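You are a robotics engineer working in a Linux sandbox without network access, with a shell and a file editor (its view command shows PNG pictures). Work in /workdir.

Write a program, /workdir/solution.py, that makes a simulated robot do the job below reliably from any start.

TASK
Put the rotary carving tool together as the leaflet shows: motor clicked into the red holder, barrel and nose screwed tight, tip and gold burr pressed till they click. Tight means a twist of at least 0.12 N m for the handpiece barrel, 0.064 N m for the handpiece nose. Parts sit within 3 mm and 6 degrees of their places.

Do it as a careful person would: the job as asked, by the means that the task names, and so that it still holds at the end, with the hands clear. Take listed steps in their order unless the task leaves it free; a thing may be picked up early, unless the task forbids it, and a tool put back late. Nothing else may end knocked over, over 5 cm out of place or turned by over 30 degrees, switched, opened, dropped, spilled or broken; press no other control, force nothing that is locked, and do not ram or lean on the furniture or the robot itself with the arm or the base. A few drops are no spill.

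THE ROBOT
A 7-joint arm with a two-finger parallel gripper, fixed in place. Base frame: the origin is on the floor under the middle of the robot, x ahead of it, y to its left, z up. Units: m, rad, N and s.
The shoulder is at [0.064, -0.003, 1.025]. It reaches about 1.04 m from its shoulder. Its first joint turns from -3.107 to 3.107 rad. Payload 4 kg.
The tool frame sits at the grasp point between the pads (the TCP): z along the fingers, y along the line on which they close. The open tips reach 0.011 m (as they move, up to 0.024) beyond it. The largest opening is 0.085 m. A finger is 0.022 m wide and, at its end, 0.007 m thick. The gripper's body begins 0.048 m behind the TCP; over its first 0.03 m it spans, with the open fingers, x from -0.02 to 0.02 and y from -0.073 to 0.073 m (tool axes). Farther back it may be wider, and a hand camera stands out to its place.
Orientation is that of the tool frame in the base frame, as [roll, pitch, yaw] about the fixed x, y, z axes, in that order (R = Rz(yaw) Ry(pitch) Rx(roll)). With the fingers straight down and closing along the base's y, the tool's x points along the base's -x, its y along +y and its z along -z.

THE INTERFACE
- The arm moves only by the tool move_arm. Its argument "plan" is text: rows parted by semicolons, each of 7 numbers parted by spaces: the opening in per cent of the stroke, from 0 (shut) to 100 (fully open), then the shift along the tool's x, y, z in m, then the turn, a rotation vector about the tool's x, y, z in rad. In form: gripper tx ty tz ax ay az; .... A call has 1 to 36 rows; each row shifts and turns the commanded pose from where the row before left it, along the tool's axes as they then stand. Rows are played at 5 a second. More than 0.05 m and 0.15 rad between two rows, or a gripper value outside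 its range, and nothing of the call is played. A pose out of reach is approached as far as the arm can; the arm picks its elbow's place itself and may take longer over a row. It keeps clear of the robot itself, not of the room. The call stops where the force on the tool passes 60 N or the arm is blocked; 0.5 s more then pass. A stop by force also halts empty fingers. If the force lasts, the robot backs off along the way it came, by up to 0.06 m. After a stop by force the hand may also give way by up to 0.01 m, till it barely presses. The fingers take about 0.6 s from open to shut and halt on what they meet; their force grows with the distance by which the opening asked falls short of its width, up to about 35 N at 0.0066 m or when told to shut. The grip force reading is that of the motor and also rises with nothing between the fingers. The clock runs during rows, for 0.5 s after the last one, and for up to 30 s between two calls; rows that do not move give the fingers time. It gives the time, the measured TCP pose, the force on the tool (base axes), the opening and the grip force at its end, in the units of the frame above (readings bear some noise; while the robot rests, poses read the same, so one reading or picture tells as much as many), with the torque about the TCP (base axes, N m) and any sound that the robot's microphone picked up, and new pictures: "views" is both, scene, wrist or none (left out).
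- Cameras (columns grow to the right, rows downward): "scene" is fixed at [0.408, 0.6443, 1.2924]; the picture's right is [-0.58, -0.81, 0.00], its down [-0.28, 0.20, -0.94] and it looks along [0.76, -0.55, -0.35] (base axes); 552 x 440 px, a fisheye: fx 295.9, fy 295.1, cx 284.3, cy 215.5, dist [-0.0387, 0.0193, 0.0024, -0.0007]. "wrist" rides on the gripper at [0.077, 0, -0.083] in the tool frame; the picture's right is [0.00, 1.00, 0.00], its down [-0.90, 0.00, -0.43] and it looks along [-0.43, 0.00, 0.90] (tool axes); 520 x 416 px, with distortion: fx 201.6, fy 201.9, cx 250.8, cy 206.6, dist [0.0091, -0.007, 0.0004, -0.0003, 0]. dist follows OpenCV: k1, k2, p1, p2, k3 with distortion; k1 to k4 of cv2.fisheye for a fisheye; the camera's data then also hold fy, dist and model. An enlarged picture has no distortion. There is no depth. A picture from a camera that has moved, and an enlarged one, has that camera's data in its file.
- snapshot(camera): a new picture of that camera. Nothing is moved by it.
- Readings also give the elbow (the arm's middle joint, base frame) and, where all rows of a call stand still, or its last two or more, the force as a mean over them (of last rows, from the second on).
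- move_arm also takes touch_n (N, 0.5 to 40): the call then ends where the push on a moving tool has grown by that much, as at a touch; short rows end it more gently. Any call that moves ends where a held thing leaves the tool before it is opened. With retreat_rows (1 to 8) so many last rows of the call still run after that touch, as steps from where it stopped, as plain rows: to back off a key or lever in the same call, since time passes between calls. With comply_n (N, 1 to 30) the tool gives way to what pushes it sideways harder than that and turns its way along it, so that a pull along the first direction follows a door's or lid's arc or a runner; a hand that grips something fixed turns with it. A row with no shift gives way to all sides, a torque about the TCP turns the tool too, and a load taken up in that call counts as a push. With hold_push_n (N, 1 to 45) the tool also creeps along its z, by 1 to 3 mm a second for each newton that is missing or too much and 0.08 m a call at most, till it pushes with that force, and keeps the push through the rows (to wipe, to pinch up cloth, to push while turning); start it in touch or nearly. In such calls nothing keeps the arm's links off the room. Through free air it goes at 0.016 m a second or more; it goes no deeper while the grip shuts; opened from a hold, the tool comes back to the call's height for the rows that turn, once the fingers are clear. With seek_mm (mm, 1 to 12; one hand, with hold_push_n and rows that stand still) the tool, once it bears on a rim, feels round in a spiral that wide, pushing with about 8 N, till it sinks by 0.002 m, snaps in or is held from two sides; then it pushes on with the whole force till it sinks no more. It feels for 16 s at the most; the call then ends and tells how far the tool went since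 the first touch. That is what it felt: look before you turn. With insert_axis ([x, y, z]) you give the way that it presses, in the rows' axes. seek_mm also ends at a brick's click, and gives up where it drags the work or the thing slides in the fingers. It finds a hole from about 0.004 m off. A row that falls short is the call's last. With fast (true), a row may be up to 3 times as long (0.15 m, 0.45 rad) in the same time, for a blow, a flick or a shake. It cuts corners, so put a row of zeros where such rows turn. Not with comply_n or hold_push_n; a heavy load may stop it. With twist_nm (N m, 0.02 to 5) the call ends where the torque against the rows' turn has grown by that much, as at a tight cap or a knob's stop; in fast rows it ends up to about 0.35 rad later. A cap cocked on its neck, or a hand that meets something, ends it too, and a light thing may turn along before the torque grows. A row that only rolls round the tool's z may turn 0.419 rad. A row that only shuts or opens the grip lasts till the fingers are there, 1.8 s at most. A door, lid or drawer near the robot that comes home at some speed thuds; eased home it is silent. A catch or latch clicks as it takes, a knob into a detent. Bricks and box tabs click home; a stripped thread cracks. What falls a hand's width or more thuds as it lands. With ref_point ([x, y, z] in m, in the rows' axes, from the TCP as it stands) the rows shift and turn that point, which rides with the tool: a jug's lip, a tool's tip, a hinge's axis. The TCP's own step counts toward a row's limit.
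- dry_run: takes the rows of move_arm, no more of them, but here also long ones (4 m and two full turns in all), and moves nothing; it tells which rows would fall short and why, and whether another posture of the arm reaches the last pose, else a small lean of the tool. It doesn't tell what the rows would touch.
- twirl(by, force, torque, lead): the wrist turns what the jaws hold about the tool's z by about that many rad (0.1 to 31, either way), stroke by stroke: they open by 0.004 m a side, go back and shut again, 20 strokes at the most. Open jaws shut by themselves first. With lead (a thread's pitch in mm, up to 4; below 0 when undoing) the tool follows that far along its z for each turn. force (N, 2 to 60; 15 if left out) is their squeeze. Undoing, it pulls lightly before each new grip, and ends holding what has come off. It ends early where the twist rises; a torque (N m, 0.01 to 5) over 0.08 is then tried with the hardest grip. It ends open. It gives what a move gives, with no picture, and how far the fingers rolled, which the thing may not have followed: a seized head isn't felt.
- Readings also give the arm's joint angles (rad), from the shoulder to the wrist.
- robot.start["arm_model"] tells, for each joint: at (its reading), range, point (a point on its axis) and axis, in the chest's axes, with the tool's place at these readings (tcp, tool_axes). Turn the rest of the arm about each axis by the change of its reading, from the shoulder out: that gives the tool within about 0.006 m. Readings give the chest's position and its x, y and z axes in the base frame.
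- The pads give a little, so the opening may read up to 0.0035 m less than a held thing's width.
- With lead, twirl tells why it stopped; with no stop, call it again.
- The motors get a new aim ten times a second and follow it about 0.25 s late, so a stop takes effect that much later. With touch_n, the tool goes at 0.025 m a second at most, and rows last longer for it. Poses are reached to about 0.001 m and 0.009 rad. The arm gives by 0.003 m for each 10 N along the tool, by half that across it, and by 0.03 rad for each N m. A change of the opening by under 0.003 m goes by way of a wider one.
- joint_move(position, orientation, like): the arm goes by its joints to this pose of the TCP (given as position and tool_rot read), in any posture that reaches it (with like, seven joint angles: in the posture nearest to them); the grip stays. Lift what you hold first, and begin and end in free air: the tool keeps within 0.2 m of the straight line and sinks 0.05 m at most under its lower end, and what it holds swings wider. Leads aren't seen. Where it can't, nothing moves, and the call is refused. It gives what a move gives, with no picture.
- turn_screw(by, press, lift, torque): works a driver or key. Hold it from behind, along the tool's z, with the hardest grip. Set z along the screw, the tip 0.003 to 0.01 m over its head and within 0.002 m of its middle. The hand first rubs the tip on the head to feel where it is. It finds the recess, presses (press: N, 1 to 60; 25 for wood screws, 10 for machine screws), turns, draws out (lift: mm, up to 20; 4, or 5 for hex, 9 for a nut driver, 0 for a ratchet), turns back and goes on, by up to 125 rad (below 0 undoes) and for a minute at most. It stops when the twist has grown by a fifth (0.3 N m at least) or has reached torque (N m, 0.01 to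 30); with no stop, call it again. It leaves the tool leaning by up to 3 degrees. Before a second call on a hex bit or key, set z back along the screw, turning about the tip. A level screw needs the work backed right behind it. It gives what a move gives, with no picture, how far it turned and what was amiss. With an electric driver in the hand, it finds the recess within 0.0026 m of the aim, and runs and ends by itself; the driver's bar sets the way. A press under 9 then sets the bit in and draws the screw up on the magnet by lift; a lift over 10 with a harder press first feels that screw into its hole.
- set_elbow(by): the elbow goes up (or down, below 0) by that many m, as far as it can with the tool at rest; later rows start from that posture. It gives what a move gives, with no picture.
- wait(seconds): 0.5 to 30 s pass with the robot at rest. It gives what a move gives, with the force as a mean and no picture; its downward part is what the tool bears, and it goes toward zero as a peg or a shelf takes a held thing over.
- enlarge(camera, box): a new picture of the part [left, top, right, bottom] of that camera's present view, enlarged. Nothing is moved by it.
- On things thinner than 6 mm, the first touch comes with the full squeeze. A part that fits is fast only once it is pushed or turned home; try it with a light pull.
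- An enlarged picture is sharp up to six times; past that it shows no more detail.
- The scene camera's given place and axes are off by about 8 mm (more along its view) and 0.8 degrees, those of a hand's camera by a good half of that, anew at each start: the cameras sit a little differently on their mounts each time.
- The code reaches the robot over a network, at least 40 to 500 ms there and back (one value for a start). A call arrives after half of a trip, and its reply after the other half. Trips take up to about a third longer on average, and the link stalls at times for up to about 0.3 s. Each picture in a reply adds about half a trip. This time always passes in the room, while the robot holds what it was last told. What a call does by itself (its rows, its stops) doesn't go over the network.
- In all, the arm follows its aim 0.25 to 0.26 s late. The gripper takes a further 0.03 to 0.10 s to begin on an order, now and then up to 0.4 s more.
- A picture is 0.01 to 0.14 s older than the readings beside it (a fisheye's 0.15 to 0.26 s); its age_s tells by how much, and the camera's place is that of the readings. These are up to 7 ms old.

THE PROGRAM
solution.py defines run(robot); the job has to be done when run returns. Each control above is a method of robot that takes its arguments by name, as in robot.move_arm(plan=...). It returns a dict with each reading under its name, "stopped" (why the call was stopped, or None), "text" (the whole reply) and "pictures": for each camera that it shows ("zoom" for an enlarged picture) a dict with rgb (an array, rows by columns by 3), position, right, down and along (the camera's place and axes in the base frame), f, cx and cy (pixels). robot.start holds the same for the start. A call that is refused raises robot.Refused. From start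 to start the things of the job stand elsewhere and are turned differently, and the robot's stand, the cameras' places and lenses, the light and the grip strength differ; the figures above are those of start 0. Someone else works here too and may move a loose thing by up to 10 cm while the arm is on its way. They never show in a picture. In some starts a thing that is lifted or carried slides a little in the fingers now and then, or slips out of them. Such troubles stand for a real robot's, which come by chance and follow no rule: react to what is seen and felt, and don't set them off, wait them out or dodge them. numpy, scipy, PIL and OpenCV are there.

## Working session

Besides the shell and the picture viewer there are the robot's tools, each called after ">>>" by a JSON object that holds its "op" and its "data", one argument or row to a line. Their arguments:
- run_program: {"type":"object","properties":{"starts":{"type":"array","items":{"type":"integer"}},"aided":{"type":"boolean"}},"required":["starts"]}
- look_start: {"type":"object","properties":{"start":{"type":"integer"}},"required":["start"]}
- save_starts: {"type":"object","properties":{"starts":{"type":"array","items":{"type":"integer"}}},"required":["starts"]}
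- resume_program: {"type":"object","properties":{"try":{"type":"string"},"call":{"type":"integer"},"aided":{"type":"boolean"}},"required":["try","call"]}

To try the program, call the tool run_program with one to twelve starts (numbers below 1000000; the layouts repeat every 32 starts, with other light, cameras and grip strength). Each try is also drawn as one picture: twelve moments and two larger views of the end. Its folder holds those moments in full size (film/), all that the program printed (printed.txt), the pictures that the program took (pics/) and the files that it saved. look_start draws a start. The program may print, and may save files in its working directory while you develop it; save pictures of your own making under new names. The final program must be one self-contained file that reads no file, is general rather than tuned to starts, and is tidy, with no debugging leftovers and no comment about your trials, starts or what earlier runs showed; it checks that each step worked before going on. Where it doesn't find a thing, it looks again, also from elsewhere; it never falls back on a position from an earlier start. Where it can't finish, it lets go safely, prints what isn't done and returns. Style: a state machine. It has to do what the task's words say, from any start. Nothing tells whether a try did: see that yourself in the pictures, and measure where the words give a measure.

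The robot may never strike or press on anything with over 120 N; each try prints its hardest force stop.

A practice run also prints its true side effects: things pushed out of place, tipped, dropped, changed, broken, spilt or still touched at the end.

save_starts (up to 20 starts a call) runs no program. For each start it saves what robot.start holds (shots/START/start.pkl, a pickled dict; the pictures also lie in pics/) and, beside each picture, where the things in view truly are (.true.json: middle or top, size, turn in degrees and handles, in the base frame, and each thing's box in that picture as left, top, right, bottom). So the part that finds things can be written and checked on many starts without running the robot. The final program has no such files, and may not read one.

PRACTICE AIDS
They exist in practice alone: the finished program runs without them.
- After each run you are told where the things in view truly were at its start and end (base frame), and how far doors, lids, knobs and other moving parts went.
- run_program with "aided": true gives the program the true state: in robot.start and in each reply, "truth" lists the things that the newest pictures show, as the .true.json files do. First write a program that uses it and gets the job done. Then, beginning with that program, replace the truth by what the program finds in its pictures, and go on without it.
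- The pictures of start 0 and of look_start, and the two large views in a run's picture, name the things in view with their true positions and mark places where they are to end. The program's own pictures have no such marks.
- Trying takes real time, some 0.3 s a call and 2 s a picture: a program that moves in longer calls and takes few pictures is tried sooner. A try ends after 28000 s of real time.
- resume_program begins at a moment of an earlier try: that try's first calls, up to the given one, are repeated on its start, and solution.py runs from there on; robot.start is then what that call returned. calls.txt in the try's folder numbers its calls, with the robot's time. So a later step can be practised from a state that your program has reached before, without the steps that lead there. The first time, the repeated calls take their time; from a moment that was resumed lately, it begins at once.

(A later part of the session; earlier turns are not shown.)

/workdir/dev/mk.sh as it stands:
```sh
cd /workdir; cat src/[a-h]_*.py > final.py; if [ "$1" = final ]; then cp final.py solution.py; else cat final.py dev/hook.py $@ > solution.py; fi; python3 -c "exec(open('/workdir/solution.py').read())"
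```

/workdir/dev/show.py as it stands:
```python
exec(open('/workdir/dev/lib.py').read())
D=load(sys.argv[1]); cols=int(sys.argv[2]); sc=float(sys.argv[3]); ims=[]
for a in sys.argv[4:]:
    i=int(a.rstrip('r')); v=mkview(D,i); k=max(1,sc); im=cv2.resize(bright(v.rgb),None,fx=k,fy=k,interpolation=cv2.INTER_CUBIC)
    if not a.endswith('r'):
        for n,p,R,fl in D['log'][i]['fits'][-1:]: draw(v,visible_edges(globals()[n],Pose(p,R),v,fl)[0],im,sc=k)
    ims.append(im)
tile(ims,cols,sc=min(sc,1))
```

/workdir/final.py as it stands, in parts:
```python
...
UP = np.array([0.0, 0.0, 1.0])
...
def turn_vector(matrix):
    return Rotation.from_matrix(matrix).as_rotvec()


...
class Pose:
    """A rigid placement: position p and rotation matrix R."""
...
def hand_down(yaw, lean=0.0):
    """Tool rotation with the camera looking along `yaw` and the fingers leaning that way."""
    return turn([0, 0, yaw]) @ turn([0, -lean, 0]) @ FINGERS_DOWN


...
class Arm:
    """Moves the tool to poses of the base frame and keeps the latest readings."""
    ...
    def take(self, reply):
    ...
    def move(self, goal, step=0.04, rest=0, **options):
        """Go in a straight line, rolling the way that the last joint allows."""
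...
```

View /tmp/v.png

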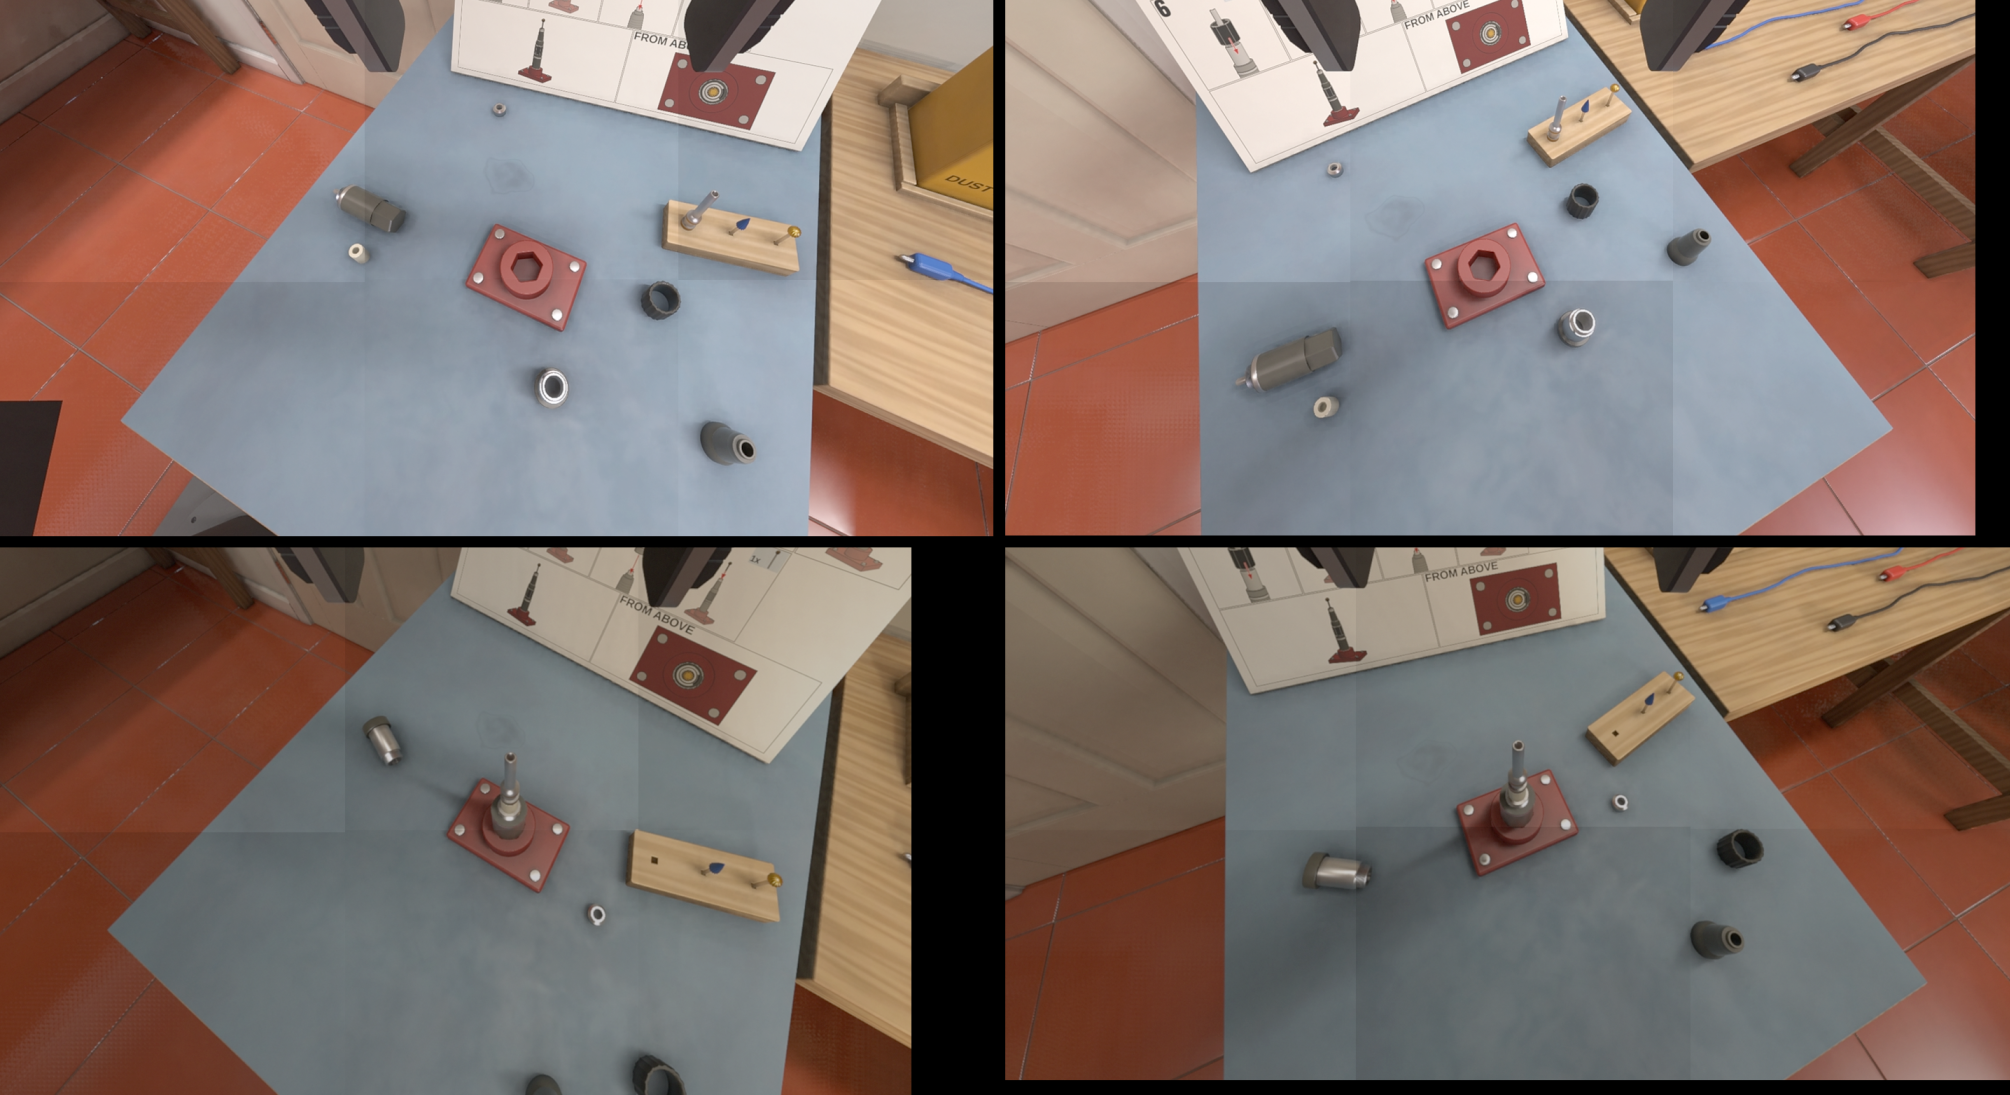

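```bash
cd /workdir && grep -h "^GRASP" runs/02[0-3]_*/log.txt -H | sed -E 's/runs\/([^/]*)\/log.txt:GRASP (.*) t=.*stance \[(.*)\]/\1 \2 \3/' | awk '$NF!=0' | tr '\n' ';'; ls shots | tr '\n' ' '; cat > /tmp/r.py <<'E'
def run(robot):
    arm = Arm(robot); print(robot.start['arm_model'])
    def jm(p, R, like=None):
        try:
            k = {} if like is None else dict(like=[float(v) for v in like])
            t = arm.reply['t']
            arm.take(robot.joint_move(position=[float(v) for v in p], orientation=[float(v) for v in Rotation.from_matrix(R).as_euler('xyz')], **k))
            print('jm', arm.tool.p - p, turn_vector(arm.tool.R @ R.T), np.array(arm.reply['joint angles']), arm.reply['elbow'], arm.stopped, '%.1f' % (arm.reply['t'] - t))
        except robot.Refused as e: print('refused', e)
    arm.move(Pose([0.55, 0.1, 1.02], hand_down(-0.8)), rest=4)
    home = arm.reply['joint angles']; print(home)
    for yaw, lean in ((math.pi, -1.57), (math.pi + 0.7, -1.57), (math.pi - 0.7, -1.1)):
        R = hand_down(yaw, lean); p = np.array([0.66, 0.0, 1.05])
        jm(p, R, [0, 0, 0, 2.2, 0, -1.2, 0])
        d = R.T @ -UP * 0.22
        print(robot.dry_run(plan='100 %f %f %f 0 0 0' % tuple(d))['text'])
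        arm.move(Pose(p - 0.07 * UP, R), rest=3); print('  down', arm.tool.p, np.array(arm.reply['joint angles']), arm.reply['elbow'], arm.stopped)
        arm.move(Pose(p, R), rest=3)
        jm(np.array([0.6, 0.0, 1.02]), hand_down(2.0), [0, 0.7, 0, 1.2, 0, 1.3, -1])
E
sh dev/mk.sh /tmp/r.py
```

```text
020_start1 tip 5.46 0.16;020_start14 motor 5.85 0.32;020_start14 spindle  3.64 -0.24;020_start14 lock ring  2.6  -0.08;020_start14 tip  3.77 -0.08;020_start14 gold burr  3.77 -0.16;020_start17 spindle 0.13 0.08;020_start2 gold burr 5.33 0.16;020_start4 barrel  4.42 -0.08;020_start5 tip  3.38 -0.08;022_start10 spindle  2.08 -0.24;022_start10 gold burr  1.95 -0.32;022_start11 spindle 5.33 0.08;022_start11 tip 6.24 0.4 ;022_start16 lock ring  2.86 -0.16;022_start16 tip  3.12 -0.08;022_start7 motor 5.85 0.16;022_start7 spindle 5.33 0.16;022_start7 nose 5.85 0.16;022_start7 gold burr  4.03 -0.24;023_start11 spindle 5.33 0.08;023_start19 spindle 0.65 0.4 ;023_start19 barrel 0.65 0.08;023_start21 motor 6.24 0.16;023_start21 nose  3.64 -0.24;023_start22 motor 5.72 0.08;023_start22 spindle  3.77 -0.24;023_start24 nose 4.81 0.16;023_start25 motor 6.24 0.32;023_start25 motor 0.65 0.32;023_start25 motor  3.77 -0.32;023_start25 coupling 5.85 0.08;023_start25 spindle 0.78 0.24;023_start25 gold burr  2.34 -0.24;023_start26 motor 5.72 0.32;023_start27 spindle  1.82 -0.08;023_start27 lock ring  2.73 -0.24;023_start27 nose  2.73 -0.08;023_start27 gold burr  2.47 -0.16;023_start28 coupling 1.17 0.08;023_start28 nose  2.86 -0.08;0 1 10 11 12 13 14 15 16 17 18 19 2 20 21 22 23 24 25 26 27 28 29 3 30 31 4 5 6 7 8 9 
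```

>>> {"op": "run_program", "data": {
  "starts": [19],
  "aided": true
}}

```text
start 19: the program crashed; ended at 3 s after 1 calls; force stops 0; side effects: none; picture: runs/025_start19/film.png
truly, at the start (base frame, m): drive coupling middle [0.56, 0.167, 0.75], turned 32.0 degrees; collet spindle middle [0.855, -0.009, 0.789], turned -91.0 degrees; ribbed lock ring middle [0.547, 0.082, 0.755], turned 151.0 degrees; handpiece motor middle [0.597, -0.073, 0.779], turned -145.0 degrees; handpiece barrel middle [0.773, -0.027, 0.764], turned 28.0 degrees; handpiece nose middle [0.57, -0.13, 0.765], turned 69.0 degrees; nose tip middle [0.521, 0.139, 0.745], turned -33.0 degrees
truly, at the end (base frame, m): drive coupling middle [0.56, 0.167, 0.75], turned 32.0 degrees; collet spindle middle [0.855, -0.009, 0.789], turned -91.0 degrees; ribbed lock ring middle [0.547, 0.082, 0.755], turned 151.0 degrees; handpiece motor middle [0.597, -0.073, 0.779], turned -145.0 degrees; handpiece barrel middle [0.773, -0.027, 0.764], turned 28.0 degrees; handpiece nose middle [0.57, -0.13, 0.765], turned 69.0 degrees; nose tip middle [0.521, 0.139, 0.745], turned -33.0 degrees; gold ball burr middle [0.853, -0.089, 0.77], turned -91.0 degrees; blue taper burr middle [0.854, -0.049, 0.771], turned -91.0 degrees; burr block middle [0.854, -0.049, 0.75], turned -91.0 degrees
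{'at': [0.75032, 0.27437, -0.05568, 1.57115, 0.01571, 1.29661, 2.33385], 'range': [[-3.05433, 3.05433], [-2.19911, 2.19911], [-3.05433, 3.05433], [0.03491, 2.53073], [-3.05433, 3.05433], [-2.04204, 2.04204], [-3.05433, 3.05433]], 'point': [[0.06, 0.0, -0.1284], [0.0637, -0.0039, 0.0], [0.1097, 0.0303, 0.2025], [0.1468, 0.0735, 0.4051], [0.2808, 0.223, 0.3488], [0.3511, 0.2969, 0.3201], [0.351, 0.297, 0.1527]], 'axis': [[0.0, 0.0, 1.0], [-0.6819, 0.7315, 0.0], [-0.1981, -0.1847, -0.9626], [-0.72, 0.6938, 0.0151], [-0.665, -0.6961, 0.2707], [-0.7231, 0.6908, -0.0001], [-0.0001, 0.0, 1.0]], 'slides': [False, False, False, False, False, False, False], 'tcp': [0.351, 0.297, 0.0106], 'tool_axes': [[-1.0, -0.0005, -0.0001], [-0.0005, 1.0, 0.0], [0.0001, 0.0, -1.0]]}
Traceback (most recent call last):
  File "solution.py", line 1458, in run
    arm.move(Pose([0.55, 0.1, 1.02], hand_down(-0.8)), rest=4)
    ~~~~~~~~^^^^^^^^^^^^^^^^^^^^^^^^^^^^^^^^^^^^^^^^^^^^^^^^^^
  File "solution.py", line 622, in move
    return self.play(rows + [[0] * 6] * rest, **options)
           ~~~~~~~~~^^^^^^^^^^^^^^^^^^^^^^^^^^^^^^^^^^^^
  File "solution.py", line 1411, in _play
    if o or self.stopped or self.heard or (j.held and NOW['state'] == 'carry' and abs(self.width - j.part.width) > .002):
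                                           ^^^^^^
AttributeError: 'NoneType' object has no attribute 'held'
```

```bash
cd /workdir && sed -i "s/    arm = Arm(robot); print(robot.start\['arm_model'\])/    job = NOW['job'] = Job(robot); arm = job.arm/" /tmp/r.py && sh dev/mk.sh /tmp/r.py
```

```text
(no output)
```

>>> {"op": "run_program", "data": {
  "starts": [19],
  "aided": true
}}

```text
start 19: the program ran to its end; ended at 79 s after 16 calls; force stops 0; side effects: none; picture: runs/026_start19/film.png
truly, at the start (base frame, m): drive coupling middle [0.56, 0.167, 0.75], turned 32.0 degrees; collet spindle middle [0.855, -0.009, 0.789], turned -91.0 degrees; ribbed lock ring middle [0.547, 0.082, 0.755], turned 151.0 degrees; handpiece motor middle [0.597, -0.073, 0.779], turned -145.0 degrees; handpiece barrel middle [0.773, -0.027, 0.764], turned 28.0 degrees; handpiece nose middle [0.57, -0.13, 0.765], turned 69.0 degrees; nose tip middle [0.521, 0.139, 0.745], turned -33.0 degrees
truly, at the end (base frame, m): drive coupling middle [0.56, 0.167, 0.75], turned 32.0 degrees; collet spindle middle [0.855, -0.009, 0.789], turned -91.0 degrees; ribbed lock ring middle [0.547, 0.082, 0.755], turned 151.0 degrees; handpiece motor middle [0.597, -0.073, 0.779], turned -145.0 degrees; handpiece barrel middle [0.773, -0.027, 0.764], turned 28.0 degrees; handpiece nose middle [0.57, -0.13, 0.765], turned 69.0 degrees; nose tip middle [0.521, 0.139, 0.745], turned -33.0 degrees; gold ball burr middle [0.853, -0.089, 0.77], turned -91.0 degrees; blue taper burr middle [0.854, -0.049, 0.771], turned -91.0 degrees; burr block middle [0.854, -0.049, 0.75], turned -91.0 degrees; carving tool leaflet middle [1.011, -0.013, 0.873], turned -87.0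 degrees
[0.34, 0.48, 0.227, 1.323, -0.105, 1.349, 2.229]
jm [ 0.  0. -0.] [-0.    0.01 -0.  ] [-0.03  0.64 -0.03  2.37 -0.01 -1.44  0.02] [0.3074, -0.0111, 1.3595] None 8.9
every row is in reach
  down [ 0.66 -0.    0.98] [-0.03  0.88 -0.02  2.37  0.02 -1.68  0.02] [0.3815, -0.0137, 1.2923] None
jm [ 0. -0.  0.] [ 0.   -0.01  0.  ] [ 0.03  0.57  0.06  1.16 -0.04  1.41 -1.11] [0.289, 0.0039, 1.3813] None 9.2
jm [-0.  0. -0.] [-0. -0. -0.] [-0.26  0.76  0.36  1.98  1.15 -1.64 -0.48] [0.3395, -0.0785, 1.3298] None 12.7
every row is in reach
  down [0.66 0.   0.98] [-0.27  0.93  0.35  1.98  1.12 -1.71 -0.35] [0.3861, -0.0979, 1.2739] None
jm [-0.  0.  0.] [-0.  0. -0.] [ 0.04  0.57  0.08  1.15 -0.04  1.42 -1.11] [0.2842, 0.0064, 1.3775] None 10.8
jm [ 0.  0. -0.] [ 0. -0. -0.] [-0.29  0.84 -1.23  1.79 -1.28 -1.68  1.04] [0.3553, -0.0973, 1.3087] None 12.2
every row is in reach
  down [0.66 0.   0.98] [-0.24  0.96 -1.14  1.87 -1.19 -1.7   0.9 ] [0.3889, -0.0906, 1.2722] None
jm [-0.  0. -0.] [-0. -0.  0.] [ 0.03  0.57  0.05  1.15 -0.03  1.41 -1.12] [0.2866, 0.0003, 1.3788] None 9.9
```

```bash
cd /workdir && for p in motor "gold burr"; do echo == $p; for r in runs/022_* runs/023_*; do awk -v P="$p" '$0 ~ "^INSERT "P {f=1} $0 ~ "^VERIFY "P {if(f) exit} f&&/play/' $r/log.txt | sed -E "s/.*hold_push_n': ([0-9]+).*foot \[[-0-9. ]* ([-0-9.]+) *\](.*)/\1N:\2\3/; s/heard: //" | tr -s '\n ' ' '; echo; done | grep . | paste -sd'|'; done; grep -h STACK runs/02[23]_*/log.txt | sed -E 's/.*STACK (.*) \[.*score ([0-9.]+).*/\1 \2/' | awk '{k=$1; s[k]=s[k]" "$NF} END{for(k in s) print k, s[k]}'; grep -n -B1 -A3 "^GRASP motor" runs/023_start25/log.txt | cut -c1-200;  grep -A12 -m1 "^APPROACH tip" runs/023_start27/log.txt | cut -c1-200
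```

```text
== motor
6N:1.01 18N:-0.09 snap 1N:-0.09 |6N:12.83 6N:9.73 6N:8.43 6N:7.33 6N:5.63 6N:5.13 18N:1.93 snap 1N:1.93 |6N:-0.24 snap 1N:-0.24 |6N:1.08 18N:0.38 snap 1N:0.38 |6N:0.62 18N:-0.18 snap 1N:-0.08 |6N:-0.02 snap 1N:-0.02 |6N:2.18 18N:-0.02 snap 1N:-0.02 |6N:0.88 18N:0.09 snap 1N:0.08 |6N:0.4 snap 1N:0.4 |6N:0.28 snap 1N:0.28 |6N:0.18 snap 1N:0.18 |6N:0.08 snap 1N:0.08 |6N:0.18 snap 1N:0.18 |6N:-0.02 snap 1N:-0.02 |6N:-0. snap 1N:-0. |6N:1.1 14N:0.1 snap 1N:0.1 |6N:0.27 snap 1N:0.27 |6N:18.36 6N:18.36 6N:0.99 1N:1.09 |6N:-0.01 snap 1N:-0.01 |6N:0.16 snap 1N:0.16 |6N:0.3 snap 1N:0.3 
== gold burr
6N:0. snap 1N:0.19 |6N:0.11 snap 1N:0.31 |6N:0.43 snap 1N:0.63 |6N:-0.1 snap 1N:0.1 |6N:19.6 6N:19.6 6N:19.5 6N:19.5 10N:-5.2 stopped in row 5: it sank and bears again, or is held from two sides; the commanded pose is now the measured one snap 10N:-5.4 1N:-5.2 |6N:-0.1 snap 1N:-0.2 |6N:0.22 snap 1N:0.39 |6N:-0. snap 1N:0.4 |6N:0.2 snap 1N:0.4 |6N:-0.11 snap 1N:-0.01 |6N:0.15 snap 1N:0.15 |6N:0.11 snap 1N:0.21 |6N:0.48 snap 1N:0.59 |6N:-0.04 snap 1N:0.17 |6N:0.29 snap 1N:0.49 
lock  0.35 0.36 0.38 0.37 0.39 0.36 0.38 0.36 0.36 0.36 0.37 0.38 0.39 0.37 0.38 0.37 0.37 0.35 0.37 0.36
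gold  0.48 0.55 0.55 0.55 0.55 0.56 0.47 0.54 0.53 0.51 0.54 0.54 0.52 0.51 0.54
barrel  0.47 0.45 0.44 0.47 0.48 0.42 0.43 0.44 0.47 0.46 0.50 0.46 0.47 0.46 0.43 0.45 0.49 0.46 0.43 0.46
spindle  0.56 0.61 0.57 0.56 0.62 0.61 0.56 0.63 0.61 0.63 0.59 0.56 0.63 0.61 0.66 0.62 0.61 0.63 0.59 0.60 0.55
tip  0.67 0.23 0.68 0.68 0.66 0.68 0.67 0.69 0.67 0.36 0.35 0.35 0.34 0.35 0.34 0.68 0.67 0.67 0.39 0.39 0.40 0.40 0.39 0.39 0.69 0.67 0.67 0.67 0.38 0.36 0.37 0.36 0.36 0.35 0.68
nose  0.54 0.53 0.57 0.56 0.55 0.56 0.56 0.54 0.54 0.55 0.57 0.55 0.54 0.51 0.53 0.54 0.55 0.53 0.56 0.53
motor  0.63 0.61 0.59 0.61 0.61 0.61 0.62 0.60 0.61 0.61 0.62 0.61 0.62 0.64 0.62 0.64 0.60 0.60 0.63 0.61 0.62 0.59
coupling  0.68 0.67 0.64 0.65 0.68 0.61 0.67 0.61 0.66 0.66 0.62 0.66 0.66 0.67 0.65 0.68 0.68 0.66 0.64 0.67 0.67
16-      fit 12 KEYED_MOTOR moved(tool) [-0.03 -0.04  0.01] tilt [0. 0.] rel holder [155.19 105.75  -0.  ] score 0.52 | true err [0.17 0.04 0.69] tilt 0 dyaw 1.8
17:GRASP motor t=90 tool [834.3 135.9 866.4] j [ 0.48  1.31  1.43  0.62 -1.34  1.38 -3.05] elb 1.12 w 0.0437 table 0.7402 stance [6.24 0.32]
18-      play 18 {'touch_n': 4} went [  0.9  -0.3 -67.5] F [ 0.11  0.12 -0.03] w 0.0437  
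19-      fit 13 KEYED_MOTOR moved(tool) [-0.47 -0.1   0.16] tilt [0. 0.] rel holder [155.08 105.63  -0.  ] score 0.25 | true err [ 0.06 -0.08  0.69] tilt 0 dyaw -1.1
20-SURVEY motor t=96 tool [835.9 135.9 798.8] j [ 0.51  1.4   1.41  0.69 -1.39  1.28 -3.01] elb 1.09 w 0.0437 table 0.7402
--
31-      fit 16 KEYED_MOTOR moved(tool) [-0.05  0.22  0.02] tilt [-0.  0.] rel holder [155.09 105.49   0.  ] score 0.57 | true err [ 0.07 -0.22  0.69] tilt 0 dyaw 0.6
32:GRASP motor t=158 tool [835.3 135.7 865.8] j [ 0.33  1.29  1.23  0.51 -1.37  1.44 -2.33] elb 1.14 w 0.0437 table 0.7402 stance [0.65 0.32]
33-      play 18 {'touch_n': 4} went [  0.5  -1.5 -69.1] F [ 0.01 -0.1  -0.16] w 0.0437  
34-      fit 17 KEYED_MOTOR moved(tool) [ 0.08  0.04 -0.03] tilt [-0.  0.] rel holder [155.   105.47  -0.  ] score 0.35 | true err [-0.02 -0.24  0.69] tilt 0 dyaw 0.8
35-SURVEY motor t=165 tool [835.3 135.  796.7] j [ 0.36  1.37  1.22  0.61 -1.42  1.34 -2.24] elb 1.10 w 0.0437 table 0.7402
--
46-      fit 20 KEYED_MOTOR moved(tool) [-0.18  0.13 -0.06] tilt [-0. -0.] rel holder [155.44 105.46  -0.  ] score 0.58 | true err [ 0.43 -0.25  0.69] tilt 0 dyaw -0.1
47:GRASP motor t=220 tool [834.6 135.5 866.3] j [ 0.28  1.21  0.8   0.52 -0.95  1.31  0.74] elb 1.17 w 0.0441 table 0.7402 stance [ 3.77 -0.32]
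48-      play 18 {'touch_n': 4} went [ -2.2   0.8 -69.1] F [ 0.11 -0.12 -0.22] w 0.0441  
49-      fit 21 KEYED_MOTOR moved(tool) [ 0.01 -0.19  0.  ] tilt [-0. -0.] rel holder [155.34 105.62  -0.  ] score 0.58 | true err [ 0.33 -0.09  0.69] tilt 0 dyaw -0.3
50-      fit 22 KEYED_MOTOR moved(tool) [0.34 0.07 0.11] tilt [-0.12  0.16] rel holder [155.73 105.69   0.  ] score 0.50 | true err [0.63 0.09 0.69] tilt 0 dyaw 0.2
APPROACH tip t=575 tool [679.4 -19.8 894.5] j [-0.01  0.85  0.06  1.03 -0.05  1.25 -0.3 ] elb 1.30 w 0.0603 table 0.7402
SURVEY tip t=575 tool [679.4 -19.8 894.5] j [-0.01  0.85  0.06  1.03 -0.05  1.25 -0.3 ] elb 1.30 w 0.0603 table 0.7402
      seen tip [478.9 -51.7 740.2] [0.59] err [-1.1  0.3  0.2]
      seen gold burr [ 770.49 -208.77  744.2 ] [0.65] err [-0.51  0.23  0.2 ]
      leaflet [1001.39  -26.28  740.2 ] [0.999, -0.021, 0.873] block [ 762.58 -169.56  740.2 ] [0.763, -0.169, 0.75]
APPROACH tip t=594 tool [ 674.2  -16.2 1050.5] j [-0.19  0.72 -0.5   0.88  0.42  1.5   2.35] elb 1.34 w 0.0850 table 0.7402
      fit 48 TIP moved(tool) [ 0.12  0.06 -0.  ] tilt [ 0. -0.] rel holder [-200.48  -31.61    0.  ] score 0.57 | true err [-0.58  0.42  0.2 ] tilt 0 dyaw 3.0
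GRASP tip t=614 tool [479.1 -53.6 862.8] j [-0.5   0.56 -0.53  1.85  0.37  0.83  2.36] elb 1.38 w 0.0308 table 0.7402 stance [5.72 0.  ]
      play 23 {'touch_n': 4} went [  0.4   0.  -91.4] F [ 0.13 -0.33 -0.02] w 0.0308  
      fit 49 TIP moved(tool) [ 0.   -0.01 -0.  ] tilt [ 0. -0.] rel holder [-200.49  -31.61    0.  ] score 0.02 | true err [-49.58 -43.59   0.2 ] tilt 0 dyaw -2.0
SURVEY tip t=620 tool [480.  -51.  771.6] j [-0.41  0.73 -0.42  1.92  0.5   0.59  2.25] elb 1.34 w 0.0308 table 0.7402
      seen tip [529.18  -8.22 740.2 ] [0.54] err [ 0.18 -0.22  0.2 ]
      seen gold burr [ 770.58 -208.89  744.2 ] [0.6] err [-0.42  0.11  0.2 ]
```

```bash
cd /workdir && python3 dev/show.py 023_start25 3 1 12 13 17
```

```text
(no output)
```

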